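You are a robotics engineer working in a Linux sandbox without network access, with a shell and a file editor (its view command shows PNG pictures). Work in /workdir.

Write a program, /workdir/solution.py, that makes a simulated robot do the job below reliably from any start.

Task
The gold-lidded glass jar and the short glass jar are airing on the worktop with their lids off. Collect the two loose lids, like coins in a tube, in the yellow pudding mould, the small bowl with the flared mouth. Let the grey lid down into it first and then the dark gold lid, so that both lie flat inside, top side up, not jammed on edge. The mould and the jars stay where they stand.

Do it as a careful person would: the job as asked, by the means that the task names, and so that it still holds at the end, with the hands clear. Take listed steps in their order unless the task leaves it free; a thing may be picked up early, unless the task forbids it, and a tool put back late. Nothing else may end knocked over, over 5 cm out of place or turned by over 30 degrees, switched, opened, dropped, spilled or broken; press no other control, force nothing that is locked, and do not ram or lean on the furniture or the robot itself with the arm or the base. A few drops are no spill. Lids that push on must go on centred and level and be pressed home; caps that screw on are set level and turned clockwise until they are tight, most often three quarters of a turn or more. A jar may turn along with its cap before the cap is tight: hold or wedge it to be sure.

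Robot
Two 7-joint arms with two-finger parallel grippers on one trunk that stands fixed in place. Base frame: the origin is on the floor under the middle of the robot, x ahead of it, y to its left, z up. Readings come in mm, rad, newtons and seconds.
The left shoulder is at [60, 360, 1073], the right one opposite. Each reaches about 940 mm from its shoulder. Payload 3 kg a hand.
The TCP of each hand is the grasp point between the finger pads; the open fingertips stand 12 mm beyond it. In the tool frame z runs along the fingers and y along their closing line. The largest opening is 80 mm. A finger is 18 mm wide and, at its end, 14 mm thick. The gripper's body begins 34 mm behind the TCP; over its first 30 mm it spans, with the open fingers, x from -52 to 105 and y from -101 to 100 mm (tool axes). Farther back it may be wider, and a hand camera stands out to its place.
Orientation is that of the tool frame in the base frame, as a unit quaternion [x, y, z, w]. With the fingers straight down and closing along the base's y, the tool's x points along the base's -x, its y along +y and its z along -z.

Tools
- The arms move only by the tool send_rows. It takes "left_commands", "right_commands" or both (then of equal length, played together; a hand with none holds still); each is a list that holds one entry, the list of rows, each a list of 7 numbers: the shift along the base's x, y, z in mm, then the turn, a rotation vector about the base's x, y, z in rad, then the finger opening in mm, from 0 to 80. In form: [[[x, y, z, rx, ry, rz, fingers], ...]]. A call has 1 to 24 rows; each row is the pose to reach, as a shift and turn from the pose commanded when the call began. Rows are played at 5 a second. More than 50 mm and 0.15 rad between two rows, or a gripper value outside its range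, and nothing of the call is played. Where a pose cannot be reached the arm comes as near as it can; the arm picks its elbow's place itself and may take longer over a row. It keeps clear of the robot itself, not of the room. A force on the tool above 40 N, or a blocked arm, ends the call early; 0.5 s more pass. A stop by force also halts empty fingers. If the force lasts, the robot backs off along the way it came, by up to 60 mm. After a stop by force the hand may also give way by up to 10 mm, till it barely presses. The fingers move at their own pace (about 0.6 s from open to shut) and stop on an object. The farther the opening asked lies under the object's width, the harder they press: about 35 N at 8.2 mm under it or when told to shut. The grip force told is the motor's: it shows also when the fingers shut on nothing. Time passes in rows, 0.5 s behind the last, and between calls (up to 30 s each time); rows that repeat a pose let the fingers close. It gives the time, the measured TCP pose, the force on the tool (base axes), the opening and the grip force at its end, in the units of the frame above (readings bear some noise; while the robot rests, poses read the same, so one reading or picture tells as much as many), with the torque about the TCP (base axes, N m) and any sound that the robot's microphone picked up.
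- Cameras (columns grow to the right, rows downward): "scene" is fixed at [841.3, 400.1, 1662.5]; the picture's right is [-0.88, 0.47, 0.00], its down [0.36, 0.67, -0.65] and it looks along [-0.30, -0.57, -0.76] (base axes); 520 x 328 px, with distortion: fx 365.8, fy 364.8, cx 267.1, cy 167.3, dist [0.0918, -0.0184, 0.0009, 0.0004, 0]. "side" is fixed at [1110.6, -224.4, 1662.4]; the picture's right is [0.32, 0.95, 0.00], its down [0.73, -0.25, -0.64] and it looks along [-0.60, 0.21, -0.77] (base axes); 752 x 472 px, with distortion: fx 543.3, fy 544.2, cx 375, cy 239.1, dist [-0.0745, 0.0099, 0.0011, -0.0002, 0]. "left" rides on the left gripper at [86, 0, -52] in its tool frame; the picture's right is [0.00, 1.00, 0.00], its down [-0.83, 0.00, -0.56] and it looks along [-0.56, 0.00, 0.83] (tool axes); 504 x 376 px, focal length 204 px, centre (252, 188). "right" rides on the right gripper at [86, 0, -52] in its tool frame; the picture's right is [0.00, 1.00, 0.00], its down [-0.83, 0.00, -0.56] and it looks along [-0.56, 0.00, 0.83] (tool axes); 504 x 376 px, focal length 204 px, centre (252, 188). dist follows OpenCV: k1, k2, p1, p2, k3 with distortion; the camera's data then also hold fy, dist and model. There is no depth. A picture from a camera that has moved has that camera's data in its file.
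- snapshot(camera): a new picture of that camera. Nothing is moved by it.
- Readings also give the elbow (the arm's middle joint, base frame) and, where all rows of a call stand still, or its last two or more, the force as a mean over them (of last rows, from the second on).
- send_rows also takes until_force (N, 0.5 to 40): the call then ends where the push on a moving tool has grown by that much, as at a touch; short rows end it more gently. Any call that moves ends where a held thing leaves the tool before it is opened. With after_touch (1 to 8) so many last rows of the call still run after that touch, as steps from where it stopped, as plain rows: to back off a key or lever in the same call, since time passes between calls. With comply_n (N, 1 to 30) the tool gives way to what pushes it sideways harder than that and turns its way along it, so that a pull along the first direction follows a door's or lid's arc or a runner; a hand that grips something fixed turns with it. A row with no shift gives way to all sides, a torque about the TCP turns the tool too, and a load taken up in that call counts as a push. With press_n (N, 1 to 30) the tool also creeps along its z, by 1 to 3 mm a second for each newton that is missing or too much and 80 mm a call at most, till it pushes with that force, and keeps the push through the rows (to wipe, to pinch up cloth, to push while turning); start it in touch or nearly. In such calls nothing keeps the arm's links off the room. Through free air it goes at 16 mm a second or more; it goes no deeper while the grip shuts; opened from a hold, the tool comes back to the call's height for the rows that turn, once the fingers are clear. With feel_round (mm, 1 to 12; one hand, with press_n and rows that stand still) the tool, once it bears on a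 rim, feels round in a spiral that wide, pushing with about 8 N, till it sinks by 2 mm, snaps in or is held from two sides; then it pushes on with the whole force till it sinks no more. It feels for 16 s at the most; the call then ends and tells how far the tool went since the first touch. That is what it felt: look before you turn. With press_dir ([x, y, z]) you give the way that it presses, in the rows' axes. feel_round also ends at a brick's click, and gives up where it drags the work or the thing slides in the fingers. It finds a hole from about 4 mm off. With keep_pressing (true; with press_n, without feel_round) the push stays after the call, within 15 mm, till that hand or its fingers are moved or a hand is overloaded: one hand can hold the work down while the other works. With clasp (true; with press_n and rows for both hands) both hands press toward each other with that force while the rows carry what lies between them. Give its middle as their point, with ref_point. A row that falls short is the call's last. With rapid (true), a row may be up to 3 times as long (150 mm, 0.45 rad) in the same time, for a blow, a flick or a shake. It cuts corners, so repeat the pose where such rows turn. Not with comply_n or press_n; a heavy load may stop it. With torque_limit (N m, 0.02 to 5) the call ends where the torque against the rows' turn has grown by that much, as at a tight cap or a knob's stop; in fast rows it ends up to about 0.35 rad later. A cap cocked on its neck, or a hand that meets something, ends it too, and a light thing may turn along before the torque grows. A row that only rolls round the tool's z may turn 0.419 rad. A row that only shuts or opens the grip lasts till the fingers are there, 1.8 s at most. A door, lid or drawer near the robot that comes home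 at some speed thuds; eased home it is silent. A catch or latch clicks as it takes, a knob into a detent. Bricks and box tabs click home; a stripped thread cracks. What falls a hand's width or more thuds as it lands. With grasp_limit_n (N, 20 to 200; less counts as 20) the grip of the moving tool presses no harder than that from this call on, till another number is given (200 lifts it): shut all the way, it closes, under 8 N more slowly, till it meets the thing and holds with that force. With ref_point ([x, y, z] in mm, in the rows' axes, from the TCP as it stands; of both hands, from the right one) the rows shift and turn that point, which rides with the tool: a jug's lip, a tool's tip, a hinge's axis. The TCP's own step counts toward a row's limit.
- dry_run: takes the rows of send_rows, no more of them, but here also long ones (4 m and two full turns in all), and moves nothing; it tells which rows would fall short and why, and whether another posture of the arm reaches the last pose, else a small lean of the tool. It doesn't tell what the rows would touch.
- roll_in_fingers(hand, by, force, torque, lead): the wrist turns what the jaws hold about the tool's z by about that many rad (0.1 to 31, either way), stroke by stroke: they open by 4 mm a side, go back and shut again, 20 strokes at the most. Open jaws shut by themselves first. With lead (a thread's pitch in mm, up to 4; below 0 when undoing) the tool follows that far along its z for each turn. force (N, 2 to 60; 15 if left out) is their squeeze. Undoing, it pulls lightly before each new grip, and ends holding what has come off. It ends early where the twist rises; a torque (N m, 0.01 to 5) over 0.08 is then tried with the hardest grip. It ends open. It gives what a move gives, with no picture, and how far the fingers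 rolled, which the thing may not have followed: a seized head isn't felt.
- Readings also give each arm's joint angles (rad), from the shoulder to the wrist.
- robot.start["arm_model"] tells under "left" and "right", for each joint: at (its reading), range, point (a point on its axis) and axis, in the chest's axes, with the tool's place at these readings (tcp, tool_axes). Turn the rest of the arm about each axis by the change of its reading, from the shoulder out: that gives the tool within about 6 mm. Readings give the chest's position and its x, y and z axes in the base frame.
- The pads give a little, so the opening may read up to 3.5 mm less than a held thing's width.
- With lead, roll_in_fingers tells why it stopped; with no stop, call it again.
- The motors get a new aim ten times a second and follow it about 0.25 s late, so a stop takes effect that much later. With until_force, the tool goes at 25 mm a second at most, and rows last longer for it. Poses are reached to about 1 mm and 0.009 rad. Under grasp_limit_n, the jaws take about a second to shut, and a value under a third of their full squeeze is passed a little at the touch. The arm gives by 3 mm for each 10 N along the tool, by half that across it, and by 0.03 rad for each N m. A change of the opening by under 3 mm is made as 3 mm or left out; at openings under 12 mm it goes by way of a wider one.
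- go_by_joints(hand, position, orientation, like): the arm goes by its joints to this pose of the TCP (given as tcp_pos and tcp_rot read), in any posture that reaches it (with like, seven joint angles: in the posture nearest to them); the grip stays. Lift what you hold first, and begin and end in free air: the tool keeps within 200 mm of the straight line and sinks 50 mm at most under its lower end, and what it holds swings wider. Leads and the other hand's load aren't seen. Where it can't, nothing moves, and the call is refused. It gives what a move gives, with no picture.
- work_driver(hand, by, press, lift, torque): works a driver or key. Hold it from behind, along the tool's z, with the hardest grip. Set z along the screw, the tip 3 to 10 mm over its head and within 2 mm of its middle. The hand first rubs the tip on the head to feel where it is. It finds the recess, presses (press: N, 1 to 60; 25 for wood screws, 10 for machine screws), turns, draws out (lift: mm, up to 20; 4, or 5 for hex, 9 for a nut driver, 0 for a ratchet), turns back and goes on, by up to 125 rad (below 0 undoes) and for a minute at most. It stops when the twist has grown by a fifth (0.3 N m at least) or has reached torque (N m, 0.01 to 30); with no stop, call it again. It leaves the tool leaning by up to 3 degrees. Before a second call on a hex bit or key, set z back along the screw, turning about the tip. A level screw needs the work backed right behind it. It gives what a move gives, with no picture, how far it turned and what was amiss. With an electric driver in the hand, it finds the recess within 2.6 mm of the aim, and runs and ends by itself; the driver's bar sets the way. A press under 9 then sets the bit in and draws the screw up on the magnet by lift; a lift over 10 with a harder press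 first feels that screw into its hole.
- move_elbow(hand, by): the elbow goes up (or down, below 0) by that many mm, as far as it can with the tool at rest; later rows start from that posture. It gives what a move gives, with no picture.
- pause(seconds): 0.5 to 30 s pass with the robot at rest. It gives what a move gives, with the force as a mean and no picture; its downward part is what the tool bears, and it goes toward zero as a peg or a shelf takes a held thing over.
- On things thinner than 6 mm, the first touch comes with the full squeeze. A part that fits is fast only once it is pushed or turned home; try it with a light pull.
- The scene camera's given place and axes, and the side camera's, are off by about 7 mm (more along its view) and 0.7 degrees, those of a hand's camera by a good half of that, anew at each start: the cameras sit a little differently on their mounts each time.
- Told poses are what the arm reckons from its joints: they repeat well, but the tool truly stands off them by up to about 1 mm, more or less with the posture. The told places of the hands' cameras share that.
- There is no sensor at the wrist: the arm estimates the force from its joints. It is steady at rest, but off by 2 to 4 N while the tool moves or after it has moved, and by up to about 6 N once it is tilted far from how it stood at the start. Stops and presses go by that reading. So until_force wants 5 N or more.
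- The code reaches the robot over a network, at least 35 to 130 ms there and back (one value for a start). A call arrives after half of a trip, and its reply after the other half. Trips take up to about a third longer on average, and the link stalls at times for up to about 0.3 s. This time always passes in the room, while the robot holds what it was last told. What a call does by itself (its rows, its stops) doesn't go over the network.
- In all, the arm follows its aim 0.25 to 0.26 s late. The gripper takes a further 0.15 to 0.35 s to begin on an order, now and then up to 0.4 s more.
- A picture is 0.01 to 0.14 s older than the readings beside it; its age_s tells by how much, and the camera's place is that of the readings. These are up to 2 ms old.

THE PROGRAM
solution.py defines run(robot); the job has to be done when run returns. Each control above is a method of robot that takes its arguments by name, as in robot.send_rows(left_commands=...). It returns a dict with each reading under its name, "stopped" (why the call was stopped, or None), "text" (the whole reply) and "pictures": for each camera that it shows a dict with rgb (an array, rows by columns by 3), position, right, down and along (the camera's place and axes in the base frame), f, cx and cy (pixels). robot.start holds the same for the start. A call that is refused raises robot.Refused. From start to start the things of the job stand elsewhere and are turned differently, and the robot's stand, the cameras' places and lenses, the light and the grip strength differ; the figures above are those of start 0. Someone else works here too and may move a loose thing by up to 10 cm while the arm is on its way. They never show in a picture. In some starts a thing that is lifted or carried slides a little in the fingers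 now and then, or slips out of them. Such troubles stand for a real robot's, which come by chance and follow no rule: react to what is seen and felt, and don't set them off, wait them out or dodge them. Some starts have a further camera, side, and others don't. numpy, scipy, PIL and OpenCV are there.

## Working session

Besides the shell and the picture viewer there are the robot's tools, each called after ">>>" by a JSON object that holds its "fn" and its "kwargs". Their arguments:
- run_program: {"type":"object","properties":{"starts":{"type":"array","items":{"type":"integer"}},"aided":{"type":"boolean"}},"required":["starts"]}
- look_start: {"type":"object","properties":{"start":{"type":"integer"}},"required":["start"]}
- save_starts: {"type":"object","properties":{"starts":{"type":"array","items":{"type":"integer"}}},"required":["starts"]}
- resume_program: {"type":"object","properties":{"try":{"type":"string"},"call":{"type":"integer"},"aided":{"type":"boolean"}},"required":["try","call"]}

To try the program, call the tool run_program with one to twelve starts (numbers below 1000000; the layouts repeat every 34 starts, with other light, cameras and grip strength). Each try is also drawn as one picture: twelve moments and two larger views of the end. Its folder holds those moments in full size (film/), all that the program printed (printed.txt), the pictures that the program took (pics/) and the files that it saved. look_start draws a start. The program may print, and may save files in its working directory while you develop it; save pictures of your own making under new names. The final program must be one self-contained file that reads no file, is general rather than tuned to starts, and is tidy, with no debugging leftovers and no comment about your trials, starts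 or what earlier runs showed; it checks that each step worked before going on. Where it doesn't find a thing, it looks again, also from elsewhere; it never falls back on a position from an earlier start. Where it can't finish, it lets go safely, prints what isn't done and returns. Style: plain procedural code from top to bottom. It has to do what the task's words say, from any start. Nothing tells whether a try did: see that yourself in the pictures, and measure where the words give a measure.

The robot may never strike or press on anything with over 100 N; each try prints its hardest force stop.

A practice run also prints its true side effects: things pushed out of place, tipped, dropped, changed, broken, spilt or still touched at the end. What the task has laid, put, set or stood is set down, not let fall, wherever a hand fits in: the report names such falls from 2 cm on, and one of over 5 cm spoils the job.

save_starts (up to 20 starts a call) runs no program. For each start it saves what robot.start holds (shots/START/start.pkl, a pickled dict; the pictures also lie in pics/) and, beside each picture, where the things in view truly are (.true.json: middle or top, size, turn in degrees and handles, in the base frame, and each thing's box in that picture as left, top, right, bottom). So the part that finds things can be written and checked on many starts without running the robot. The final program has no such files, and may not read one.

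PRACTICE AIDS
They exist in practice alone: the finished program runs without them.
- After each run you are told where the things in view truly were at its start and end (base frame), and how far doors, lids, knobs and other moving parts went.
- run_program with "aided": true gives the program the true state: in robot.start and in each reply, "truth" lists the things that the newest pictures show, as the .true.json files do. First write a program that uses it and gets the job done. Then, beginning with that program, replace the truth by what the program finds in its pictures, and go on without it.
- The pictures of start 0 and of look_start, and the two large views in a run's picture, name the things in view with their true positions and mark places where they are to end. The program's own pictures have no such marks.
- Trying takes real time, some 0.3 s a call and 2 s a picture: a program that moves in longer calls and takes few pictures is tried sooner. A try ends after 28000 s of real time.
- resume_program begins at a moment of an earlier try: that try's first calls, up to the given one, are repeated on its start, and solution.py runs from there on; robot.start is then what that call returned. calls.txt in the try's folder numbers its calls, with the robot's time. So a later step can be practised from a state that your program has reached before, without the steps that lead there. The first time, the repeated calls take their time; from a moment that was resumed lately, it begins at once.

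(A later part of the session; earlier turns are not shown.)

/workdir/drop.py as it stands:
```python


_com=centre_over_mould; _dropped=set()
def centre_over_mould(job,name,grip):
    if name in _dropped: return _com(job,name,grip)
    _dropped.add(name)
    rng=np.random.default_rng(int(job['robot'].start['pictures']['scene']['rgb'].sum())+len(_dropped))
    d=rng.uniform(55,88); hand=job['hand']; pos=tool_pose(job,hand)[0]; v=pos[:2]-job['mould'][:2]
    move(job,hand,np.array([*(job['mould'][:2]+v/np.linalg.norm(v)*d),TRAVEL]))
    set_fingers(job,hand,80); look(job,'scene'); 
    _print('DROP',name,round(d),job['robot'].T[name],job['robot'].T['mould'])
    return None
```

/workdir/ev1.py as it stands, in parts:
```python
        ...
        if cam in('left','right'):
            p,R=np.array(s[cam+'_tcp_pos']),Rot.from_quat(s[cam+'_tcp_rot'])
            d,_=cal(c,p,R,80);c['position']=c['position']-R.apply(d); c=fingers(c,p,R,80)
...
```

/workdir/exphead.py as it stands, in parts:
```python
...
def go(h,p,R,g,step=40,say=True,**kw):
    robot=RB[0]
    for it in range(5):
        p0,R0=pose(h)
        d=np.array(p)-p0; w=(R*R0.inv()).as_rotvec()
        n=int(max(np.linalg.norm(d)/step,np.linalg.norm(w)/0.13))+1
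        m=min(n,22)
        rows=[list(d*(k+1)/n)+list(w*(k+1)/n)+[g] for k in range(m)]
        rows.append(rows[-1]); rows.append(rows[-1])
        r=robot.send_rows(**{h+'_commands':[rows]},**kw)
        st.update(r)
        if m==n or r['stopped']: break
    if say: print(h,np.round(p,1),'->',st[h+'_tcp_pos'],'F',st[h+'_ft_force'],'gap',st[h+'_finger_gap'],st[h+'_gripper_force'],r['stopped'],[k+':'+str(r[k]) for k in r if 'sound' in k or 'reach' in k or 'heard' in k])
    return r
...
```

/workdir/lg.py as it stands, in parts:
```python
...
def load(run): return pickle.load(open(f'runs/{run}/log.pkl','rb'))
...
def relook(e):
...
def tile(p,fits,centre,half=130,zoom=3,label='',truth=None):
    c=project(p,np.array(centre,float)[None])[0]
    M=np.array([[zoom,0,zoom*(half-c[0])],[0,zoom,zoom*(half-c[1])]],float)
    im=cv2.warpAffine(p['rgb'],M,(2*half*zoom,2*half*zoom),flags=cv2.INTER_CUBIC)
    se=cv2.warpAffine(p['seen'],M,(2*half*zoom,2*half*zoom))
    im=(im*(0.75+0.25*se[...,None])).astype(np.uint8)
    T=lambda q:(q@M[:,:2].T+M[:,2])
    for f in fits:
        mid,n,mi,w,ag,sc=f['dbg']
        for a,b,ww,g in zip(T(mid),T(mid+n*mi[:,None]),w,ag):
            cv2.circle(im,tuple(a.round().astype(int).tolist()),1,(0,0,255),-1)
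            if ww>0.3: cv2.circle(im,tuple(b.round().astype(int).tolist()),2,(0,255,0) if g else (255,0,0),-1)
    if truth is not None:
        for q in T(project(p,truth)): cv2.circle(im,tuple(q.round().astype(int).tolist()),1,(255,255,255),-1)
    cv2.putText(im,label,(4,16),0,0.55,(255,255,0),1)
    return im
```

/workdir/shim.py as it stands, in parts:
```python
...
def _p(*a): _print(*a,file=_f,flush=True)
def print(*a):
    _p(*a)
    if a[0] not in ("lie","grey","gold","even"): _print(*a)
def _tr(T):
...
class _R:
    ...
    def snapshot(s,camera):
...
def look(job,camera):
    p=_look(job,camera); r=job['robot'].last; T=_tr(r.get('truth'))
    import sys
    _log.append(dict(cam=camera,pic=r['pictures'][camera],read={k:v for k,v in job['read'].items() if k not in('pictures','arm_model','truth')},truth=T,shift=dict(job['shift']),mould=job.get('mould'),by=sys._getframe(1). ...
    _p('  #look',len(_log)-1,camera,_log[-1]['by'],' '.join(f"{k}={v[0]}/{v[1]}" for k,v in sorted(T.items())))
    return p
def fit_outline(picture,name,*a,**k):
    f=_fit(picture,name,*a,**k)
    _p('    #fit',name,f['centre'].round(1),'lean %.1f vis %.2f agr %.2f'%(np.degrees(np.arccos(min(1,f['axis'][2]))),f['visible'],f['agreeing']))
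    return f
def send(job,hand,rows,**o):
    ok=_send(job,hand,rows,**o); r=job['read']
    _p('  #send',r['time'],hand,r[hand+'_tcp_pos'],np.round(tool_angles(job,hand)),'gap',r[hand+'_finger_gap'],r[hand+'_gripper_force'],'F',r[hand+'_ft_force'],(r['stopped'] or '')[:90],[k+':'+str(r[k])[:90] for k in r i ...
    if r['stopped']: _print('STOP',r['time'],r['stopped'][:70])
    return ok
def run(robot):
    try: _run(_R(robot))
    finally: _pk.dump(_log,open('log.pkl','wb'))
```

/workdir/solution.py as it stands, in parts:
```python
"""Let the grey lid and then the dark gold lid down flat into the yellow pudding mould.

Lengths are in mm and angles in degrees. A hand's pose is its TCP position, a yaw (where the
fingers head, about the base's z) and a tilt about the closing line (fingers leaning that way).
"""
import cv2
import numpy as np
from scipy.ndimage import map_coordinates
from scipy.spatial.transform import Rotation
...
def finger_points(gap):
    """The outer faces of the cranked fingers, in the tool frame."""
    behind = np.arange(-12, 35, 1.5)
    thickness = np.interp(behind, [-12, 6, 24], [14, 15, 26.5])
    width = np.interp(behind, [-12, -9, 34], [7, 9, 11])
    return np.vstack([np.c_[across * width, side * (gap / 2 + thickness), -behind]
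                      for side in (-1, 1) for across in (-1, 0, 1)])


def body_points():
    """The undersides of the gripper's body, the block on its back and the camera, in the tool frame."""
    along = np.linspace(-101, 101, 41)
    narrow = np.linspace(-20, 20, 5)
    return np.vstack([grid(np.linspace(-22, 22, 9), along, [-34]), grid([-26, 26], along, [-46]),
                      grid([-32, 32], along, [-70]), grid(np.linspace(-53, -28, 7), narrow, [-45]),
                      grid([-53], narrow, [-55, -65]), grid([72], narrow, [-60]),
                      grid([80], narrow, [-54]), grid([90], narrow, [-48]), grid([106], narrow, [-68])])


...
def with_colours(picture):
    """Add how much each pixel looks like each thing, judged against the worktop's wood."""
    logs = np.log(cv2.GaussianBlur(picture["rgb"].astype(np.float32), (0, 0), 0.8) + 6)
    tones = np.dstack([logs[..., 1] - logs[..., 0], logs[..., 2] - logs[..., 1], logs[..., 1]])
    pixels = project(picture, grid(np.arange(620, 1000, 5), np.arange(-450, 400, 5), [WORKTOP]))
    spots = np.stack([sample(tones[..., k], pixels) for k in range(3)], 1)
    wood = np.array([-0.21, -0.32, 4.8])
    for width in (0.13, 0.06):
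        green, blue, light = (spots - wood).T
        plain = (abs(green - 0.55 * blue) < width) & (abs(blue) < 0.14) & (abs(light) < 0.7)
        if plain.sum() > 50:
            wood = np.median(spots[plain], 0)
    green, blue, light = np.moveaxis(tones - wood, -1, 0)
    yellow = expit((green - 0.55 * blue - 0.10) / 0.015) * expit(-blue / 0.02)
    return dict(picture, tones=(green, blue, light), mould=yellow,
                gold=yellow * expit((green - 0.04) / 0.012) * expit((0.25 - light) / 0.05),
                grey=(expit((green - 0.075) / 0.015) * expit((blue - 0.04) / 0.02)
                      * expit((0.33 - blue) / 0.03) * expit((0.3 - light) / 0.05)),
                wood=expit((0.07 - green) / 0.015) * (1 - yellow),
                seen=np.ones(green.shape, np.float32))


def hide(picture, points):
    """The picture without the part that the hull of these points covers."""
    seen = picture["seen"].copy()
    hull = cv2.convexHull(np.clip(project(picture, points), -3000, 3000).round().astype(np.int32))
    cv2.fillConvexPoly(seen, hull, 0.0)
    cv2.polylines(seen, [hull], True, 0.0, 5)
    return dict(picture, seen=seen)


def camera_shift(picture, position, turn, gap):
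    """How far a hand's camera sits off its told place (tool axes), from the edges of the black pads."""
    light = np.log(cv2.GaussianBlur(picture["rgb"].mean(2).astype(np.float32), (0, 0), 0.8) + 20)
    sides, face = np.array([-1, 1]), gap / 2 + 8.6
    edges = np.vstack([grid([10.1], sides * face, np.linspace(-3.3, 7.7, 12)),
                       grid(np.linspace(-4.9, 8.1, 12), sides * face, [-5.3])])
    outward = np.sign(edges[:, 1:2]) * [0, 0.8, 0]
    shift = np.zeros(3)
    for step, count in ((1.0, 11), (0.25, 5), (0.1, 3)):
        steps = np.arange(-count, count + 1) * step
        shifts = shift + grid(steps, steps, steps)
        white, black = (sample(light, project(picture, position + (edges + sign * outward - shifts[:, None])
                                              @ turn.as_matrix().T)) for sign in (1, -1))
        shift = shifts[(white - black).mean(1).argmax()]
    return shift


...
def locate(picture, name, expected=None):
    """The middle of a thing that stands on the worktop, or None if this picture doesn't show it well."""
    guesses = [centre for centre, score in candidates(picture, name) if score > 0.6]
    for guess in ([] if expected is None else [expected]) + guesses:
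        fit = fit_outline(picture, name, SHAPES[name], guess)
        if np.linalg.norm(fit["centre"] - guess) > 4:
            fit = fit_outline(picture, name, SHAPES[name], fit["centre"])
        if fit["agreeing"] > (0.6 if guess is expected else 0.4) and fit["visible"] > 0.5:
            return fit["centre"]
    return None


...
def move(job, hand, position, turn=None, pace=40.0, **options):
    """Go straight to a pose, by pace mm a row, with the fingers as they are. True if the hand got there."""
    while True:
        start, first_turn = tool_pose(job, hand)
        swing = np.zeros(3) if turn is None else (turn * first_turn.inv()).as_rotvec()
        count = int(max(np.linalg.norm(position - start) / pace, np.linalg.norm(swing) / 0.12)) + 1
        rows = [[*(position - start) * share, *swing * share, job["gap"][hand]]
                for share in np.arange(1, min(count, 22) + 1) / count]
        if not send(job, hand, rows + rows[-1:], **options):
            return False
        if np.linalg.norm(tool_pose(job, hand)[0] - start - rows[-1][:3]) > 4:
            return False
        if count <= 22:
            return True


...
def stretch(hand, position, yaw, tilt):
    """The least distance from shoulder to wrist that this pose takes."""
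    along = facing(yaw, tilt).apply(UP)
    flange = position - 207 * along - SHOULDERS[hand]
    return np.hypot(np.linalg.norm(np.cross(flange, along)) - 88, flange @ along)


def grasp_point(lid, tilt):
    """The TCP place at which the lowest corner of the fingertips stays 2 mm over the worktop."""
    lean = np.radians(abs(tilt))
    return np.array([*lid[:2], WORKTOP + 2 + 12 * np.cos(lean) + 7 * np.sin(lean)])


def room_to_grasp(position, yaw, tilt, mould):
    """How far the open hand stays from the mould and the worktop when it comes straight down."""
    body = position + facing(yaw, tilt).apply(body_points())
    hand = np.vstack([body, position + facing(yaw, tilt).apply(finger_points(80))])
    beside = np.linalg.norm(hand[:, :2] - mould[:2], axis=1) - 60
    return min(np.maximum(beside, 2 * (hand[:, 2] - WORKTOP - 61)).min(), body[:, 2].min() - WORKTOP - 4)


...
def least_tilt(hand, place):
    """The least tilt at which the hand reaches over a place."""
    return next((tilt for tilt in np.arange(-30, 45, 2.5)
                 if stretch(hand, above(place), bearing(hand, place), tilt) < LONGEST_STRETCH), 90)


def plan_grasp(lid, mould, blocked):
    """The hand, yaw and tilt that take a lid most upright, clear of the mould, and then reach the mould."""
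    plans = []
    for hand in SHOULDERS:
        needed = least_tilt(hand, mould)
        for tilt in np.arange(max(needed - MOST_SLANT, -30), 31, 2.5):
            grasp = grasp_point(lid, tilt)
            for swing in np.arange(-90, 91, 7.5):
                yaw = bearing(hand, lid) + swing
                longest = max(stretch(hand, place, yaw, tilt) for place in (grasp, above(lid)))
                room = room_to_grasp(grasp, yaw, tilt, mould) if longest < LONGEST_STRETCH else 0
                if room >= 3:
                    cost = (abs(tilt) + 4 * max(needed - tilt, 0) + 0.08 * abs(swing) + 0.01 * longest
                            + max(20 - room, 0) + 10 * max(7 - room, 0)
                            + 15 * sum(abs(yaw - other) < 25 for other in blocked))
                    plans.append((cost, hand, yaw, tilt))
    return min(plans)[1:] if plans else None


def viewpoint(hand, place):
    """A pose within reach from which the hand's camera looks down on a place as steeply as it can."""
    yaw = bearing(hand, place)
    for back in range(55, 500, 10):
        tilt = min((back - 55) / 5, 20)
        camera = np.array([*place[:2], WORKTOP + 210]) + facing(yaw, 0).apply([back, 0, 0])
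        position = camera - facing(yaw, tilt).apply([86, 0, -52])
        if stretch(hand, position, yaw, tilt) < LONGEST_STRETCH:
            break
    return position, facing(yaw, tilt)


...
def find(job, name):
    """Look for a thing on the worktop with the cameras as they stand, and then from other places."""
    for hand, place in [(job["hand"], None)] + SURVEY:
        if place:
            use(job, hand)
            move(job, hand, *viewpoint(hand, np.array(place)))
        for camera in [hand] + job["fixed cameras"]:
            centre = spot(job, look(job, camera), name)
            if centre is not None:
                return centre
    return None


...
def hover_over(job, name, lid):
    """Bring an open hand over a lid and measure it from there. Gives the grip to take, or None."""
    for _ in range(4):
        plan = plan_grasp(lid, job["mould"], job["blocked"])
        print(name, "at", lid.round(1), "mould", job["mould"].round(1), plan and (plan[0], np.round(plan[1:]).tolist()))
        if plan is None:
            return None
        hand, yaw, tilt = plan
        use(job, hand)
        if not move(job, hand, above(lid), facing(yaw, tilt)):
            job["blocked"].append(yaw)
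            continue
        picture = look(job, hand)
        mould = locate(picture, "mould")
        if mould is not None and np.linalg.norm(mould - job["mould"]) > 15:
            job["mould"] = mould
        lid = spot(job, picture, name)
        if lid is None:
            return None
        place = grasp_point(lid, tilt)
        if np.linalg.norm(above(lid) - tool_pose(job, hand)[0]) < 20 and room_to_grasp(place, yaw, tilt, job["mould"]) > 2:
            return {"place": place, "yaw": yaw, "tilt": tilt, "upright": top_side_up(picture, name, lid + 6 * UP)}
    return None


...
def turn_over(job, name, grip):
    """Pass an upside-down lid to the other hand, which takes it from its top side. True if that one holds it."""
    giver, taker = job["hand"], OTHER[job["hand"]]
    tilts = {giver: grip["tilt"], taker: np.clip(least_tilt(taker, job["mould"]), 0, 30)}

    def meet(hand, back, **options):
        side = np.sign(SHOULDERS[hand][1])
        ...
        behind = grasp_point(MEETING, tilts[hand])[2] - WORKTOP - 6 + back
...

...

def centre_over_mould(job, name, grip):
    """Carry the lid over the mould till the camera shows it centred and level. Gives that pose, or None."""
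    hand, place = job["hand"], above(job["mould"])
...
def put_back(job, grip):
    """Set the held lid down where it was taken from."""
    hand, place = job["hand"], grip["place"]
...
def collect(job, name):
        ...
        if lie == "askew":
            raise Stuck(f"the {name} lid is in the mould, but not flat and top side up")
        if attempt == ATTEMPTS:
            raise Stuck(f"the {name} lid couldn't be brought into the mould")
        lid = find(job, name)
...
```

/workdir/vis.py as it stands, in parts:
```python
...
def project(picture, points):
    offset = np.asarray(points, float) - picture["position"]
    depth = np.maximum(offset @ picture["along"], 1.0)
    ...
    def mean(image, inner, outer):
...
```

View /workdir/v/a.png

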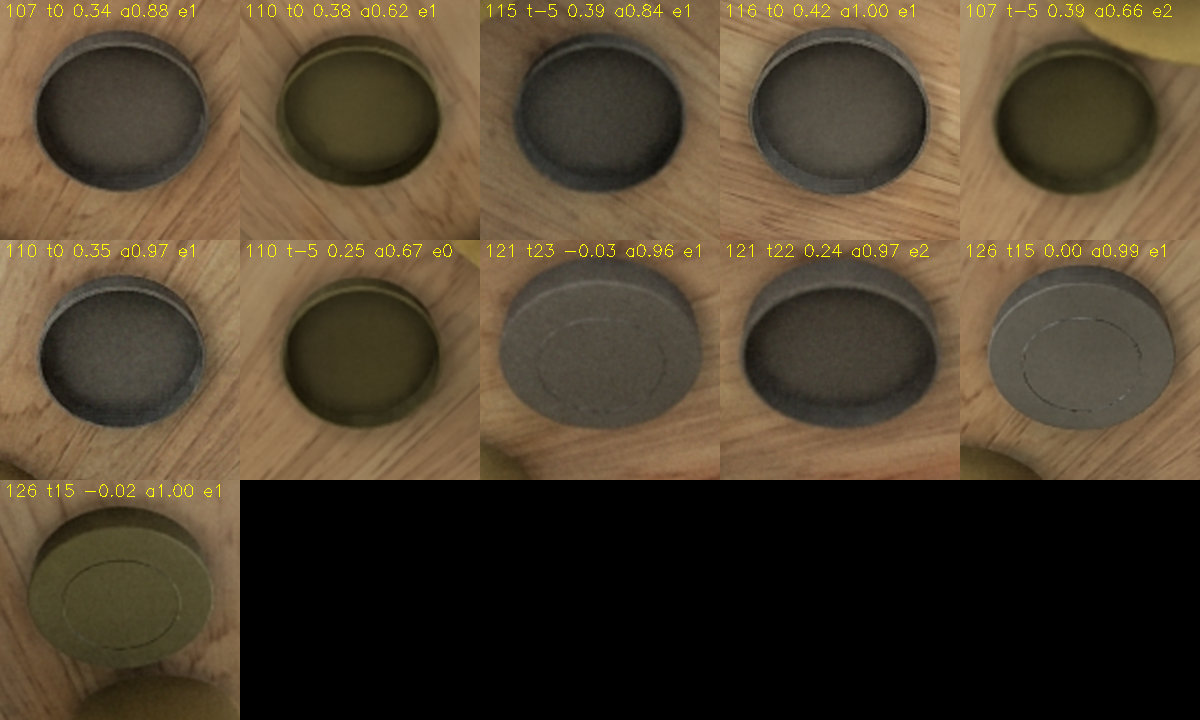

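```bash
cd /workdir && cp core.py core_v4.py && cat > core.py <<'EOF'
"""Let the grey lid and then the dark gold lid down flat into the yellow pudding mould.

Each lid is taken by its sides, centred over the mould by the hand's camera, lowered as far as the
fingers fit and let go. A look into the mould then tells whether to go on, to try again or to stop.

Lengths are in mm and angles in degrees. A hand's pose is its TCP position, a yaw (where the
fingers head, about the base's z) and a tilt about the closing line (fingertips leaning that way).
"""
import cv2
import numpy as np
from scipy.ndimage import map_coordinates
from scipy.spatial.transform import Rotation
from scipy.special import expit

UP = np.array([0.0, 0.0, 1.0])
FINGERS_DOWN = Rotation.from_quat([0, 1, 0, 0])

WORKTOP = 900.0
TRAVEL = WORKTOP + 95                              # TCP height at which a held lid clears the mould
MEETING = np.array([660.0, 0.0, WORKTOP + 210])    # where a lid passes from hand to hand
SHAPES = {"mould": (45.3, 59.8, 60.0),             # foot radius, top radius, height
          "grey": (34.3, 34.3, 12.0),
          "gold": (32.5, 32.5, 12.0)}
STACKED = {"grey": 16.0, "gold": 28.0}             # height of a lid's top when it lies in the mould

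SHOULDERS = {"left": np.array([60.0, 360.0, 1073.0]), "right": np.array([60.0, -360.0, 1073.0])}
OTHER = {"left": "right", "right": "left"}
LONGEST_STRETCH = 713.0                            # from shoulder to wrist
MOST_SLANT = 10.0                                  # of a carried lid, to gain reach
SURVEY = [("left", (700, 80)), ("left", (700, 300)), ("right", (700, -80)), ("right", (700, -300))]
ATTEMPTS = 7


# ---------------------------------------------------------------- shapes

def circle(centre, radius, axis=UP):
    first = np.cross([0.0, 1.0, 0.0], axis)
    first /= np.linalg.norm(first)
    angles = np.linspace(0, 2 * np.pi, 72, endpoint=False)[:, None]
    return centre + radius * (np.cos(angles) * first + np.sin(angles) * np.cross(axis, first))


def solid(shape, centre, axis=UP):
    """The foot and top circles of a shape."""
    foot, top, height = shape
    return np.vstack([circle(centre - axis * height / 2, foot, axis), circle(centre + axis * height / 2, top, axis)])


def grid(xs, ys, zs):
    return np.stack(np.meshgrid(xs, ys, zs), -1).reshape(-1, 3).astype(float)


def above(place):
    return np.array([*place[:2], TRAVEL])


def facing(yaw, tilt):
    return Rotation.from_euler("ZY", [yaw, -tilt], degrees=True) * FINGERS_DOWN


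def lean(axis):
    return np.degrees(np.arctan2(np.linalg.norm(axis[:2]), axis[2]))


def finger_points(gap):
    """The outer faces of the cranked fingers, in the tool frame."""
    behind = np.arange(-12, 35, 1.5)
    thickness = np.interp(behind, [-12, 6, 24], [14, 15, 26.5])
    width = np.interp(behind, [-12, -9, 34], [7, 9, 11])
    return np.vstack([np.c_[across * width, side * (gap / 2 + thickness), -behind]
                      for side in (-1, 1) for across in (-1, 0, 1)])


def body_points():
    """The undersides of the gripper's body, the block on its back and the camera, in the tool frame."""
    along = np.linspace(-101, 101, 41)
    narrow = np.linspace(-20, 20, 5)
    return np.vstack([grid(np.linspace(-22, 22, 9), along, [-34]), grid([-26, 26], along, [-46]),
                      grid([-32, 32], along, [-70]), grid(np.linspace(-53, -28, 7), narrow, [-45]),
                      grid([-53], narrow, [-55, -65]), grid([72], narrow, [-60]),
                      grid([80], narrow, [-54]), grid([90], narrow, [-48]), grid([106], narrow, [-68])])


# ---------------------------------------------------------------- pictures

def project(picture, points):
    offset = np.asarray(points, float) - picture["position"]
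    depth = np.maximum(offset @ picture["along"], 1.0)
    x, y = offset @ picture["right"] / depth, offset @ picture["down"] / depth
    if picture.get("dist") is not None:
        k1, k2, p1, p2, k3 = picture["dist"]
        r = np.minimum(x * x + y * y, 1.5)
        radial = 1 + k1 * r + k2 * r ** 2 + k3 * r ** 3
        x, y = (x * radial + 2 * p1 * x * y + p2 * (r + 2 * x * x),
                y * radial + 2 * p2 * x * y + p1 * (r + 2 * y * y))
    return np.stack([picture["cx"] - 0.5 + picture["f"] * x,
                     picture["cy"] - 0.5 + picture.get("fy", picture["f"]) * y], -1)


def sample(image, pixels):
    return map_coordinates(image, [pixels[..., 1], pixels[..., 0]], order=1, cval=0.0)


def with_colours(picture):
    """Add how much each pixel looks like each thing, judged against the worktop's wood.

    The tones are logarithms: of green over red, of blue over green, and of the brightness.
    """
    logs = np.log(cv2.GaussianBlur(picture["rgb"].astype(np.float32), (0, 0), 0.8) + 6)
    tones = np.dstack([logs[..., 1] - logs[..., 0], logs[..., 2] - logs[..., 1], logs[..., 1]])
    pixels = project(picture, grid(np.arange(620, 1000, 5), np.arange(-450, 400, 5), [WORKTOP]))
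    spots = np.stack([sample(tones[..., k], pixels) for k in range(3)], 1)
    wood = np.array([-0.21, -0.32, 4.8])
    for width in (0.13, 0.06):
        green, blue, light = (spots - wood).T
        plain = (abs(green - 0.55 * blue) < width) & (abs(blue) < 0.14) & (abs(light) < 0.7)
        if plain.sum() > 50:
            wood = np.median(spots[plain], 0)
    green, blue, light = np.moveaxis(tones - wood, -1, 0)
    yellow = expit((green - 0.55 * blue - 0.10) / 0.015) * expit(-blue / 0.02)
    return dict(picture, tones=(green, blue, light), mould=yellow,
                gold=yellow * expit((green - 0.04) / 0.012) * expit((0.25 - light) / 0.05),
                grey=(expit((green - 0.075) / 0.015) * expit((blue - 0.04) / 0.02)
                      * expit((0.33 - blue) / 0.03) * expit((0.3 - light) / 0.05)),
                wood=expit((0.07 - green) / 0.015) * (1 - yellow),
                seen=np.ones(green.shape, np.float32))


def silhouette(picture, points):
    mask = np.zeros_like(picture["seen"])
    hull = cv2.convexHull(np.clip(project(picture, points), -3000, 3000).round().astype(np.int32))
    return cv2.fillConvexPoly(mask, hull, 1.0)


def hide(picture, points):
    """The picture without the part that the hull of these points covers."""
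    return dict(picture, seen=picture["seen"] * (1 - cv2.dilate(silhouette(picture, points), np.ones((5, 5)))))


def camera_shift(picture, position, turn, gap):
    """How far a hand's camera sits off its told place (tool axes), from the edges of the black pads."""
    light = np.log(cv2.GaussianBlur(picture["rgb"].mean(2).astype(np.float32), (0, 0), 0.8) + 20)
    sides = np.array([-1, 1]) * (gap / 2 + 8.6)
    edges = np.vstack([grid([10.1], sides, np.linspace(-3.3, 7.7, 12)),
                       grid(np.linspace(-4.9, 8.1, 12), sides, [-5.3])])
    outward = np.sign(edges[:, 1:2]) * [0, 0.8, 0]
    shift = np.zeros(3)
    for step, count in ((1.0, 11), (0.25, 5), (0.1, 3)):
        steps = np.arange(-count, count + 1) * step
        shifts = shift + grid(steps, steps, steps)
        white, black = (sample(light, project(picture, position + (points - shifts[:, None]) @ turn.as_matrix().T))
                        for points in (edges + outward, edges - outward))
        shift = shifts[(white - black).mean(1).argmax()]
    return shift


def candidates(picture, name):
    """Up to two places on the worktop that show a disc of the thing's size and colour."""
    step, (_, radius, height) = 4.0, SHAPES[name]
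    x, y = np.meshgrid(np.arange(400, 1120, step), np.arange(-600, 600, step), indexing="ij")
    pixels = project(picture, np.dstack([x, y, np.full(x.shape, WORKTOP + height)]))
    seen = sample(picture["seen"], pixels)
    distance = np.hypot(*np.meshgrid(*[np.arange(-20, 21) * step] * 2))

    def ring_mean(colour, inner, outer):
        kernel = ((distance >= inner) & (distance <= outer)).astype(np.float32)
        share, total = (cv2.filter2D(layer, -1, kernel / kernel.sum(), borderType=cv2.BORDER_CONSTANT)
                        for layer in (seen, seen * sample(picture[colour], pixels)))
        return total / np.maximum(share, 0.35)

    if name == "mould":
        score = ring_mean(name, 44, radius - 2) * (1 - ring_mean(name, radius + 2, radius + 14))
    else:
        score = ring_mean(name, 0, radius - 2) * ring_mean("wood", radius + 4, radius + 20) ** 2
    score[x > 1020] = 0
    found = []
    while len(found) < 2 and score.max() > 0.6:
        best = np.unravel_index(score.argmax(), score.shape)
        found.append(np.array([x[best], y[best], WORKTOP + height / 2]))
        score[np.hypot(x - x[best], y - y[best]) < radius] = 0
    return found


def outline(corners, nudged):
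    """Even steps round the hull of the corners: their places, outward normals and shifts under each nudge."""
    hull = cv2.convexHull(corners.astype(np.float32), returnPoints=False)[:, 0]
    hull = np.append(hull, hull[0])
    lengths = np.append(0, np.cumsum(np.linalg.norm(np.diff(corners[hull], axis=0), axis=1)))
    sides, shares = np.divmod(np.interp((np.arange(90) + 0.5) / 90 * lengths[-1], lengths, np.arange(len(hull))), 1)
    starts, ends, shares = hull[sides.astype(int)], hull[sides.astype(int) + 1], shares[:, None]
    places, *moved = (points[starts] * (1 - shares) + points[ends] * shares for points in [corners] + nudged)
    normals = (corners[ends] - corners[starts]) @ [[0, -1], [1, 0]]
    normals /= np.linalg.norm(normals, axis=1, keepdims=True) + 1e-9
    normals *= np.sign(np.sum(normals * (places - places.mean(0)), 1))[:, None]
    return places, normals, np.sum((np.array(moved) - places) * normals, 2).T


def nearest_edges(picture, colour, places, normals, span):
    """How far out from each place the colour ends, how clear that edge is, and whether the place is in view."""
    steps = np.arange(-span, span + 0.01, 0.25)

    def profile(image, shift):
        return sample(image, places[:, None] + normals[:, None] * (steps + shift)[:, None])

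    in_view = profile(picture["seen"], -2) * profile(picture["seen"], 2) > 0.99
    contrast = np.sqrt(sum((weight * (profile(tone, 1) - profile(tone, -1))) ** 2
                           for weight, tone in zip((4.0, 2.0, 0.5), picture["tones"])))
    contrast *= in_view * (0.1 + np.clip(profile(picture[colour], -2.5) - profile(picture[colour], 2.5), 0, 1))
    best = (contrast * np.exp(-0.5 * (steps / span) ** 2)).argmax(1)
    peak = contrast[np.arange(len(best)), best]
    crest = np.clip(contrast - 0.6 * peak[:, None], 0, None) * (abs(steps - steps[best][:, None]) <= 1.5)
    visible = in_view[:, len(steps) // 2]
    return crest @ steps / (crest.sum(1) + 1e-9), visible * np.clip((peak - 0.04) / 0.08, 0, 1), visible


def fit_outline(picture, colour, shape, centre, axis=UP, yaw=0.0, slack=(30, 30, 0.01, 0.01, 0.01)):
    """Move a shape's outline onto the edges in a picture; tell what share of it is visible and agrees.

    slack is how far the shape may be off: along x, y, z and about x, y of a frame turned by yaw.
    """
    frame = Rotation.from_euler("z", yaw, degrees=True)

    def placed(change):
        turn = Rotation.from_rotvec(frame.apply([*change[3:], 0]), degrees=True)
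        return centre + frame.apply(change[:3]), turn.apply(axis)

    change, slack = np.zeros(5), np.array(slack, float)
    scale = picture["f"] / np.linalg.norm(centre - picture["position"])
    for reach in (12, 7, 4, 2.5, 2.5):
        corners, *nudged = (project(picture, solid(shape, *placed(change + nudge)))
                            for nudge in [0, *0.1 * np.eye(5)])
        places, normals, shifts = outline(corners, nudged)
        span = max(reach * scale, 2.0)
        misses, weights, visible = nearest_edges(picture, colour, places, normals, span)
        slopes, update = shifts / 0.1, np.zeros(5)
        for tolerance in np.geomspace(span, max(span / 5, 0.7), 6):
            trust = weights / (1 + ((misses - slopes @ update) / tolerance) ** 2) ** 2 / 8
            update = np.linalg.solve((slopes.T * trust) @ slopes + np.diag(slack ** -2),
                                     (slopes.T * trust) @ misses - change / slack ** 2)
        change = change + update
    agrees = (weights > 0.3) & (abs(misses - slopes @ update) < max(1.5 * scale, 1.2))
    centre, axis = placed(change)
    return {"centre": centre, "axis": axis, "visible": visible.mean(), "agreeing": agrees.sum() / max(visible.sum(), 1)}


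def locate(picture, name, expected=None):
    """The middle of a thing that stands on the worktop, or None if this picture doesn't show it well."""
    for guess in ([] if expected is None else [expected]) + candidates(picture, name):
        fit = fit_outline(picture, name, SHAPES[name], guess)
        if np.linalg.norm(fit["centre"] - guess) > 4:
            fit = fit_outline(picture, name, SHAPES[name], fit["centre"])
        if fit["agreeing"] > (0.55 if guess is expected else 0.4) and fit["visible"] > 0.5:
            return fit["centre"]
    return None


def median_tones(picture, points):
    pixels = project(picture, points)
    seen = sample(picture["seen"], pixels)
    return np.array([np.median(sample(tone, pixels[seen >= 0.99 * seen.max()])) for tone in picture["tones"]])


def border_shade(picture, name, face):
    """How much darker a lid's border is than its middle: its top is even, its hollow side is not."""
    middle, border = (median_tones(picture, circle(face, radius))[2] for radius in (12, SHAPES[name][0] - 5))
    return middle - border


def lie_in_mould(picture, name, mould):
    """How the lid whose turn it is lies in the mould: "absent", "flat" (and top side up) or "askew"."""
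    radius = SHAPES[name][0]
    middle = np.array([*mould[:2], WORKTOP + STACKED[name]])
    picture = dict(picture, seen=picture["seen"] * silhouette(picture, circle(mould + 30 * UP, 55)))
    face, wall = (median_tones(picture, ring) for ring in (circle(middle, 14), circle(mould + 18 * UP, 52)))
    grey_on_top = face[1] - wall[1] > 0.25
    if grey_on_top != (name == "grey"):
        return "absent"
    unlike = sum((weight * (tone - usual)) ** 2 for weight, tone, usual in zip((8, 8, 4), picture["tones"], face))
    fit = fit_outline(dict(picture, face=np.exp(-unlike)), "face", (radius, radius, 0), middle,
                      slack=(15, 15, 6, 15, 15))
    flat = fit["agreeing"] > 0.7 and lean(fit["axis"]) < 9 and border_shade(picture, name, fit["centre"]) < 0.28
    return "flat" if flat else "askew"


# ---------------------------------------------------------------- planning

def bearing(hand, place):
    x, y = place[:2] - SHOULDERS[hand][:2]
    return np.degrees(np.arctan2(y, x))


def stretch(hand, position, yaw, tilt):
    """The least distance from shoulder to wrist that this pose takes."""
    along = facing(yaw, tilt).apply(UP)
    flange = position - 207 * along - SHOULDERS[hand]
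    return np.hypot(np.linalg.norm(np.cross(flange, along)) - 88, flange @ along)


def least_tilt(hand, place):
    """The least tilt at which the hand reaches over a place."""
    return next((tilt for tilt in np.arange(-30, 45, 2.5)
                 if stretch(hand, above(place), bearing(hand, place), tilt) < LONGEST_STRETCH), 90)


def viewpoint(hand, place):
    """A pose within reach from which the hand's camera looks down on a place as steeply as it can."""
    yaw = bearing(hand, place)
    for back in range(55, 500, 10):
        tilt = min((back - 55) / 5, 20)
        camera = np.array([*place[:2], WORKTOP + 210]) + facing(yaw, 0).apply([back, 0, 0])
        position = camera - facing(yaw, tilt).apply([86, 0, -52])
        if stretch(hand, position, yaw, tilt) < LONGEST_STRETCH:
            break
    return position, facing(yaw, tilt)


def grasp_point(lid, tilt):
    """The TCP place at which the lowest corner of the fingertips stays 2 mm over the worktop."""
    angle = np.radians(abs(tilt))
    return np.array([*lid[:2], WORKTOP + 2 + 12 * np.cos(angle) + 7 * np.sin(angle)])


def over_lid(tilt):
    """How far the TCP is from the middle of a lid that it has taken at this tilt."""
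    return grasp_point((0, 0), tilt)[2] - WORKTOP - 6


def room_to_grasp(position, yaw, tilt, mould):
    """How far the open hand stays from the mould and the worktop when it comes straight down."""
    body = position + facing(yaw, tilt).apply(body_points())
    hand = np.vstack([body, position + facing(yaw, tilt).apply(finger_points(80))])
    beside = np.linalg.norm(hand[:, :2] - mould[:2], axis=1) - 60
    return min(np.maximum(beside, 2 * (hand[:, 2] - WORKTOP - 61)).min(), body[:, 2].min() - WORKTOP - 4)


def release_point(place, yaw, tilt, gap, mould):
    """The lowest TCP place under this one at which the hand, opened to gap, clears the mould's wall and rim."""
    fingers, body = (facing(yaw, tilt).apply(points) for points in (finger_points(gap), body_points()))
    outward = np.linalg.norm(fingers[:, :2] + place[:2] - mould[:2], axis=1)
    over_wall = np.minimum((outward - 38.7) / 0.25, 62) - fingers[:, 2]
    over_rim = (64 - body[:, 2])[np.linalg.norm(body[:, :2] + place[:2] - mould[:2], axis=1) < 65]
    return np.array([*place[:2], WORKTOP + max(over_wall.max(), over_rim.max())])


def plan_grasp(lid, mould, blocked):
    """The hand, yaw and tilt that take a lid most upright, clear of the mould, and then reach the mould."""
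    plans = []
    for hand in SHOULDERS:
        needed = least_tilt(hand, mould)
        for tilt in np.arange(max(needed - MOST_SLANT, -30), 31, 2.5):
            grasp = grasp_point(lid, tilt)
            for swing in np.arange(-90, 91, 7.5):
                yaw = bearing(hand, lid) + swing
                longest = max(stretch(hand, place, yaw, tilt) for place in (grasp, above(lid)))
                room = room_to_grasp(grasp, yaw, tilt, mould) if longest < LONGEST_STRETCH else 0
                if room >= 3:
                    cost = (abs(tilt) + 4 * max(needed - tilt, 0) + 0.08 * abs(swing) + 0.01 * longest
                            + max(20 - room, 0) + 10 * max(7 - room, 0)
                            + 15 * sum(abs(yaw - other) < 25 for other in blocked))
                    plans.append((cost, hand, yaw, tilt))
    return min(plans)[1:] if plans else None


# ---------------------------------------------------------------- moving

def tool_pose(job, hand):
    return np.array(job["read"][hand + "_tcp_pos"]), Rotation.from_quat(job["read"][hand + "_tcp_rot"])


def opening(job, hand):
    return job["read"][hand + "_finger_gap"]


def grips(job, hand):
    return job["read"][hand + "_gripper_force"] > 5 and opening(job, hand) > 5


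def holds(job, hand, name):
    return grips(job, hand) and -4.5 < opening(job, hand) - 2 * SHAPES[name][0] < 3


def send(job, hand, rows, **options):
    try:
        job["read"] = job["robot"].send_rows(**{hand + "_commands": [np.array(rows).tolist()]}, **options)
    except job["robot"].Refused:
        return False
    return not job["read"]["stopped"]


def move(job, hand, position, turn=None, pace=40.0, **options):
    """Go straight to a pose, by pace mm a row, with the fingers as they are. True if the hand got there."""
    while True:
        start, first_turn = tool_pose(job, hand)
        swing = np.zeros(3) if turn is None else (turn * first_turn.inv()).as_rotvec()
        count = int(max(np.linalg.norm(position - start) / pace, np.linalg.norm(swing) / 0.12)) + 1
        rows = [[*(position - start) * share, *swing * share, job["gap"][hand]]
                for share in np.arange(1, min(count, 22) + 1) / count]
        if not send(job, hand, rows + rows[-1:], **options):
            return False
        if np.linalg.norm(tool_pose(job, hand)[0] - start - rows[-1][:3]) > 4:
            return False
        if count <= 22:
            return True


def feel_to(job, hand, position):
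    """Go slowly and stop at a touch. True if the hand got to within 3 mm of the place."""
    move(job, hand, position, pace=4, until_force=8)
    return np.linalg.norm(tool_pose(job, hand)[0] - position) < 3


def set_fingers(job, hand, gap):
    job["gap"][hand] = gap
    send(job, hand, [[0, 0, 0, 0, 0, 0, gap]] * 4)


def rise(job, hand):
    position = tool_pose(job, hand)[0]
    if position[2] < TRAVEL - 3:
        move(job, hand, above(position), pace=20)


def park(job, hand):
    """Take a hand up and back in front of its shoulder."""
    place = SHOULDERS[hand] + [400, 0, 130]
    if np.linalg.norm(tool_pose(job, hand)[0] - place) > 20:
        rise(job, hand)
        move(job, hand, place, FINGERS_DOWN)


def use(job, hand):
    """Make this empty hand the working one, with the other out of its way. It opens on its next move."""
    park(job, OTHER[hand])
    rise(job, hand)
    job["hand"], job["gap"][hand] = hand, 80


# ---------------------------------------------------------------- looking

def look(job, camera):
    """A new picture; that of a hand comes with its camera's place corrected and its own fingers hidden."""
    picture = with_colours(job["robot"].snapshot(camera=camera)["pictures"][camera])
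    if camera not in SHOULDERS:
        return picture
    position, turn = tool_pose(job, camera)
    picture["position"] = picture["position"] + turn.apply(job["shift"][camera])
    half = opening(job, camera) / 2
    parts = [grid([-22, 22], [-101, 101], [-34, -50])]
    for side in (-1, 1):
        root = grid([-10, 10], side * np.array([half, half + 15]), [-6])
        parts.append(np.vstack([root, grid([-9, 9], side * np.array([half, half + 15]), [12])]))
        parts.append(np.vstack([root, grid([-11, 11], side * np.array([half + 8, half + 28]), [-24, -34])]))
    for part in parts:
        picture = hide(picture, position + turn.apply(part))
    return picture


def spot(job, picture, name):
    return locate(picture if name == "mould" else hide(picture, solid(SHAPES["mould"], job["mould"])), name)


def glance(job, name):
    """Look for a thing on the worktop with the working hand's camera and the fixed ones."""
    for camera in [job["hand"]] + job["fixed cameras"]:
        centre = spot(job, look(job, camera), name)
        if centre is not None:
            return centre
    return None


def find(job, name):
    """Look for a thing from where the hands are, and then from several places over the worktop."""
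    centre = glance(job, name)
    for hand, place in SURVEY:
        if centre is None:
            use(job, hand)
            move(job, hand, *viewpoint(hand, np.array(place)))
            centre = glance(job, name)
    return centre


def inspect(job, hand, name):
    """Look down into the mould, note where it stands, and tell how a lid lies in it; None without a view."""
    for _ in range(3):
        expected = find(job, "mould") if job["mould"] is None else job["mould"]
        if expected is None:
            return None
        use(job, hand)
        arrived = move(job, hand, *viewpoint(hand, expected))
        picture = look(job, hand)
        job["mould"] = locate(picture, "mould", expected)
        if arrived and job["mould"] is not None and np.linalg.norm(job["mould"] - expected) < 30:
            return lie_in_mould(picture, name, job["mould"])
    return None


# ---------------------------------------------------------------- the job

def hover_over(job, name, lid):
    """Bring an open hand over a lid and measure it from there. Gives the grip to take, or None."""
    for _ in range(4):
        plan = plan_grasp(lid, job["mould"], job["blocked"])
        if plan is None:
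            return None
        hand, yaw, tilt = plan
        use(job, hand)
        if not move(job, hand, above(lid), facing(yaw, tilt)):
            job["blocked"].append(yaw)
            continue
        picture = look(job, hand)
        mould = locate(picture, "mould")
        if mould is not None and np.linalg.norm(mould - job["mould"]) > 15:
            job["mould"] = mould
        planned, lid = lid, spot(job, picture, name)
        if lid is None:
            return None
        place = grasp_point(lid, tilt)
        if np.linalg.norm(lid - planned) < 20 and room_to_grasp(place, yaw, tilt, job["mould"]) > 2:
            upright = border_shade(picture, name, lid + 6 * UP) < 0.11
            return {"place": place, "yaw": yaw, "tilt": tilt, "upright": upright}
    return None


def pick(job, name, grip):
    """Take the lid by its sides, draw it out from under the mould's rim and lift it. True if it is held."""
    hand, place, turn = job["hand"], grip["place"], facing(grip["yaw"], grip["tilt"])
    if not (move(job, hand, above(place) - 10 * UP, turn) and move(job, hand, place + 25 * UP, turn, pace=20)
            and feel_to(job, hand, place)):
        job["blocked"].append(grip["yaw"])
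        return False
    set_fingers(job, hand, 0)
    if not holds(job, hand, name):
        set_fingers(job, hand, 80)
        return False
    away = (place - job["mould"]) * [1, 1, 0]
    if np.linalg.norm(away) < 102:
        grip["place"] = place + away * (104 / np.linalg.norm(away) - 1)
        move(job, hand, grip["place"] + 3 * UP, pace=10)
    rise(job, hand)
    return holds(job, hand, name)


def meeting_pose(hand, tilt, back):
    """A hand's pose, back mm short of its grip on a lid that stands on edge between the two hands."""
    side = np.sign(SHOULDERS[hand][1])
    sideways = Rotation.from_euler("xy", [-90 * side, 45 * side], degrees=True)
    return MEETING + sideways.apply(UP) * (over_lid(tilt) + back), sideways * facing(0, tilt)


def turn_over(job, name, grip):
    """Pass an upside-down lid to the other hand, which takes it from its top side. True if that one holds it."""
    giver, taker = job["hand"], OTHER[job["hand"]]
    tilts = {giver: grip["tilt"], taker: np.clip(least_tilt(taker, job["mould"]), 0, 30)}
    if not (move(job, giver, meeting_pose(giver, tilts[giver], 120)[0], facing(0, tilts[giver]))
            and move(job, giver, *meeting_pose(giver, tilts[giver], 0))):
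        return False
    job["gap"][taker] = 80
    if (all(move(job, taker, *meeting_pose(taker, tilts[taker], back)) for back in (120, 20))
            and feel_to(job, taker, meeting_pose(taker, tilts[taker], 0)[0])):
        set_fingers(job, taker, 0)
    keeper = job["hand"] = taker if holds(job, taker, name) else giver
    spare = OTHER[keeper]
    set_fingers(job, spare, 80)
    move(job, spare, *meeting_pose(spare, tilts[spare], 100))
    park(job, spare)
    move(job, keeper, MEETING, facing(bearing(keeper, MEETING), tilts[keeper]))
    if keeper == taker:
        grip.update(place=grasp_point(grip["place"], tilts[taker]), yaw=bearing(taker, grip["place"]), tilt=tilts[taker])
    return holds(job, taker, name)


def centre_over_mould(job, name, grip):
    """Carry the lid over the mould till the camera shows it centred and level. Gives that pose, or None."""
    hand, place = job["hand"], above(job["mould"])
    in_hand = facing(0, grip["tilt"]).inv().apply([-over_lid(grip["tilt"]) * UP, UP])
    for _ in range(5):
        yaw, tilt = bearing(hand, place), max(grip["tilt"], least_tilt(hand, place))
        if tilt > grip["tilt"] + MOST_SLANT + 3:
            return None
        if not (move(job, hand, place, facing(yaw, tilt)) and holds(job, hand, name)):
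            return None
        picture = look(job, hand)
        position, turn = tool_pose(job, hand)
        lid = fit_outline(picture, name, SHAPES[name], position + turn.apply(in_hand[0]), turn.apply(in_hand[1]),
                          yaw, (8, 1, 5, 3, 12))
        mould = locate(hide(picture, solid(SHAPES[name], lid["centre"], lid["axis"])), "mould", job["mould"])
        if mould is None:
            move(job, hand, *viewpoint(hand, job["mould"]))
            mould = glance(job, "mould")
        if mould is None or lean(lid["axis"]) > 20:
            return None
        ahead = facing(yaw, 0).apply([-1, 0, 0])
        job["mould"], place = mould, above(mould - ahead * ((lid["centre"] - position) @ ahead))
        if np.linalg.norm(place - tool_pose(job, hand)[0]) < 3:
            return place, yaw, tilt
    return None


def let_down(job, name, place, yaw, tilt):
    """Take the lid into the mould as deep as the fingers fit and free it. True if it was let go there."""
    hand = job["hand"]
    gap = max(2 * SHAPES[name][0] + 3, opening(job, hand) + 3.2)
    if not (feel_to(job, hand, release_point(place, yaw, tilt, gap, job["mould"])) and holds(job, hand, name)):
        return False
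    set_fingers(job, hand, gap)
    set_fingers(job, hand, gap - 12)    # narrow, so as to leave the light mould untouched on the way out
    return not grips(job, hand)


def put_back(job, grip):
    """Set the held lid down where it was taken from."""
    hand = job["hand"]
    rise(job, hand)
    move(job, hand, above(grip["place"]), facing(grip["yaw"], grip["tilt"]))
    feel_to(job, hand, grip["place"])
    set_fingers(job, hand, 80)


def deliver(job, name, lid):
    """One attempt to bring a lid from the worktop into the mould. It ends with the hands empty."""
    grip = hover_over(job, name, lid)
    if grip is None:
        return False
    pose = (pick(job, name, grip) and (grip["upright"] or turn_over(job, name, grip))
            and centre_over_mould(job, name, grip))
    if pose and let_down(job, name, *pose):
        return True
    if grips(job, job["hand"]):
        put_back(job, grip)
    return False


def collect(job, name):
    """Get a lid into the mould, starting afresh from what is seen after each attempt. Gives the trouble, if any."""
    job["blocked"], set_down = [], False
    for attempt in range(ATTEMPTS + 1):
        lie = inspect(job, job["hand"], name)
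        if lie in (None, "askew"):
            lie = inspect(job, OTHER[job["hand"]], name) or lie
        if lie is None:
            return "the mould can't be seen standing on the worktop"
        if lie == "askew":
            return f"the {name} lid is in the mould, but not flat and top side up"
        if lie == "flat":
            if not set_down:
                print(f"The {name} lid lies flat in the mould, but it fell in and was not let down.")
            return None
        if attempt == ATTEMPTS:
            return f"the {name} lid couldn't be brought into the mould"
        lid = find(job, name)
        if lid is None:
            return f"the {name} lid can't be found on the worktop"
        set_down = deliver(job, name, lid)


def run(robot):
    pictures = robot.start["pictures"]
    job = {"robot": robot, "read": robot.start, "hand": "left", "gap": {"left": 80, "right": 80}, "mould": None,
           "fixed cameras": [camera for camera in pictures if camera not in SHOULDERS]}
    job["shift"] = {hand: camera_shift(pictures[hand], *tool_pose(job, hand), opening(job, hand)) for hand in SHOULDERS}
    waiting = ["grey", "gold"]
    while waiting:
        trouble = collect(job, waiting[0])
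        if trouble:
            print(f"Not done: {trouble}. Still to be laid in the mould: {' and '.join(waiting)}.")
            break
        waiting.pop(0)
    else:
        print("Done: the gold lid lies flat on the grey lid in the mould.")
    for hand in SHOULDERS:
        park(job, hand)
EOF
python3 - <<'EOF'
h=open('/workdir/shim.py').read()
h=h.replace("def run(robot):\n    try","""_bs,_pl,_lie=border_shade,plan_grasp,lie_in_mould
def border_shade(p,n,f):
    v=_bs(p,n,f); _p('even',n,round(v,2)); return v
def plan_grasp(l,m,b):
    r=_pl(l,m,b); _p('plan',l.round(1),m.round(1),r and (r[0],round(r[1]),float(r[2]))); return r
def lie_in_mould(p,n,m):
    r=_lie(p,n,m); _p('lie',n,r); return r
def run(robot):
    try""").replace('not in ("lie","grey","gold","even")','[:4]!="Done"')
open('/workdir/shim.py','w').write(h)
h=open('/workdir/lg.py').read()
h=h.replace("mid,n,mi,w,ag,sc=f['dbg']","mid,n,mi,w,ag,sc=f.get('dbg',[np.zeros((0,2))]*2+[np.zeros(0)]*4)")
open('/workdir/lg.py','w').write(h)
EOF
cat > t11.py <<'EOF'
from lg import *
import glob,os
V={}
for run in sorted(sum((glob.glob('runs/'+a+'_*') for a in sys.argv[1:]),[])):
    run=os.path.basename(run)
    for i,e in enumerate(load(run)):
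        if e['by']!='inspect': continue
        n=e['thing']; job,p=relook(e); T=e['truth']; mt=np.array([*T['mould'][0][:2],930])
        m=locate(p,'mould',mt+[6,-6,0])
        if m is None: print('no mould',run,i); continue
        ins=lambda k:k in T and np.linalg.norm(np.array(T[k][0][:2])-mt[:2])<30
        top='gold' if ins('gold') else 'grey' if ins('grey') else 'none'
        want='absent' if top!=n else 'flat' if T[n][1]<8 else 'askew'
        got=lie_in_mould(p,n,m)
        if got!=want: print(run,i,n,want,got)
        q=dict(p,seen=p['seen']*silhouette(p,circle(m+30*UP,55)))
        f,w=(median_tones(q,r) for r in (circle(np.array([*m[:2],900+STACKED[n]]),14),circle(m+18*UP,52)))
        V.setdefault((top,want),[]).append(f[1]-w[1]); V.setdefault('err',[]).append(np.linalg.norm(m-mt))
for k,v in V.items(): print(k,len(v),np.percentile(v,[0,10,50,90,100]).round(2))
EOF
python3 t11.py 007 008 009 010 011; python3 t7.py; awk 'length>120' core.py | wc -l; wc -l core.py
```

```text
330 5 0.27962697419253263
(0, 6, [825.0, -8.0], [781.0, -76.0], 81)
(3, 3, [840.0, -67.0], [741.0, -46.0], 102)
(3, 7, [838.0, -97.0], [741.0, -46.0], 110)
(10, 7, [814.0, -65.0], [723.0, -42.0], 94)
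(16, 8, [796.0, 39.0], [717.0, -16.0], 97)
1
671 core.pyTraceback (most recent call last):
  File "/workdir/t11.py", line 8, in <module>
    n=e['thing']; job,p=relook(e); T=e['truth']; mt=np.array([*T['mould'][0][:2],930])
                                                               ~^^^^^^^^^
KeyError: 'mould'
```

```bash
cd /workdir && sed -i "s/if e\['by'\]!='inspect': continue/if e['by']!='inspect': continue\n        if 'mould' not in e['truth']: print('no truth',run,i); continue/" t11.py && python3 t11.py 007 008 009 010 011; awk 'length>120' core.py; sed -i 's/uniform(55,88)/uniform(50,92)/' drop.py; cat core.py shim.py drop.py > solution.py
```

```text
no truth 010_start105 5
no truth 010_start109 5
no truth 010_start111 5
no truth 010_start113 5
no truth 011_start107 5
no truth 011_start126 5
('none', 'absent') 45 [-0.01  0.02  0.07  0.1   0.11]
err 156 [0.17 0.48 1.07 1.94 3.16]
('grey', 'flat') 40 [0.37 0.39 0.43 0.45 0.46]
('gold', 'flat') 38 [0.05 0.06 0.12 0.15 0.18]
('grey', 'absent') 20 [0.38 0.38 0.42 0.44 0.44]
('grey', 'askew') 11 [0.39 0.41 0.45 0.47 0.47]
('gold', 'askew') 2 [0.11 0.11 0.12 0.12 0.12]
        grip.update(place=grasp_point(grip["place"], tilts[taker]), yaw=bearing(taker, grip["place"]), tilt=tilts[taker])
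```

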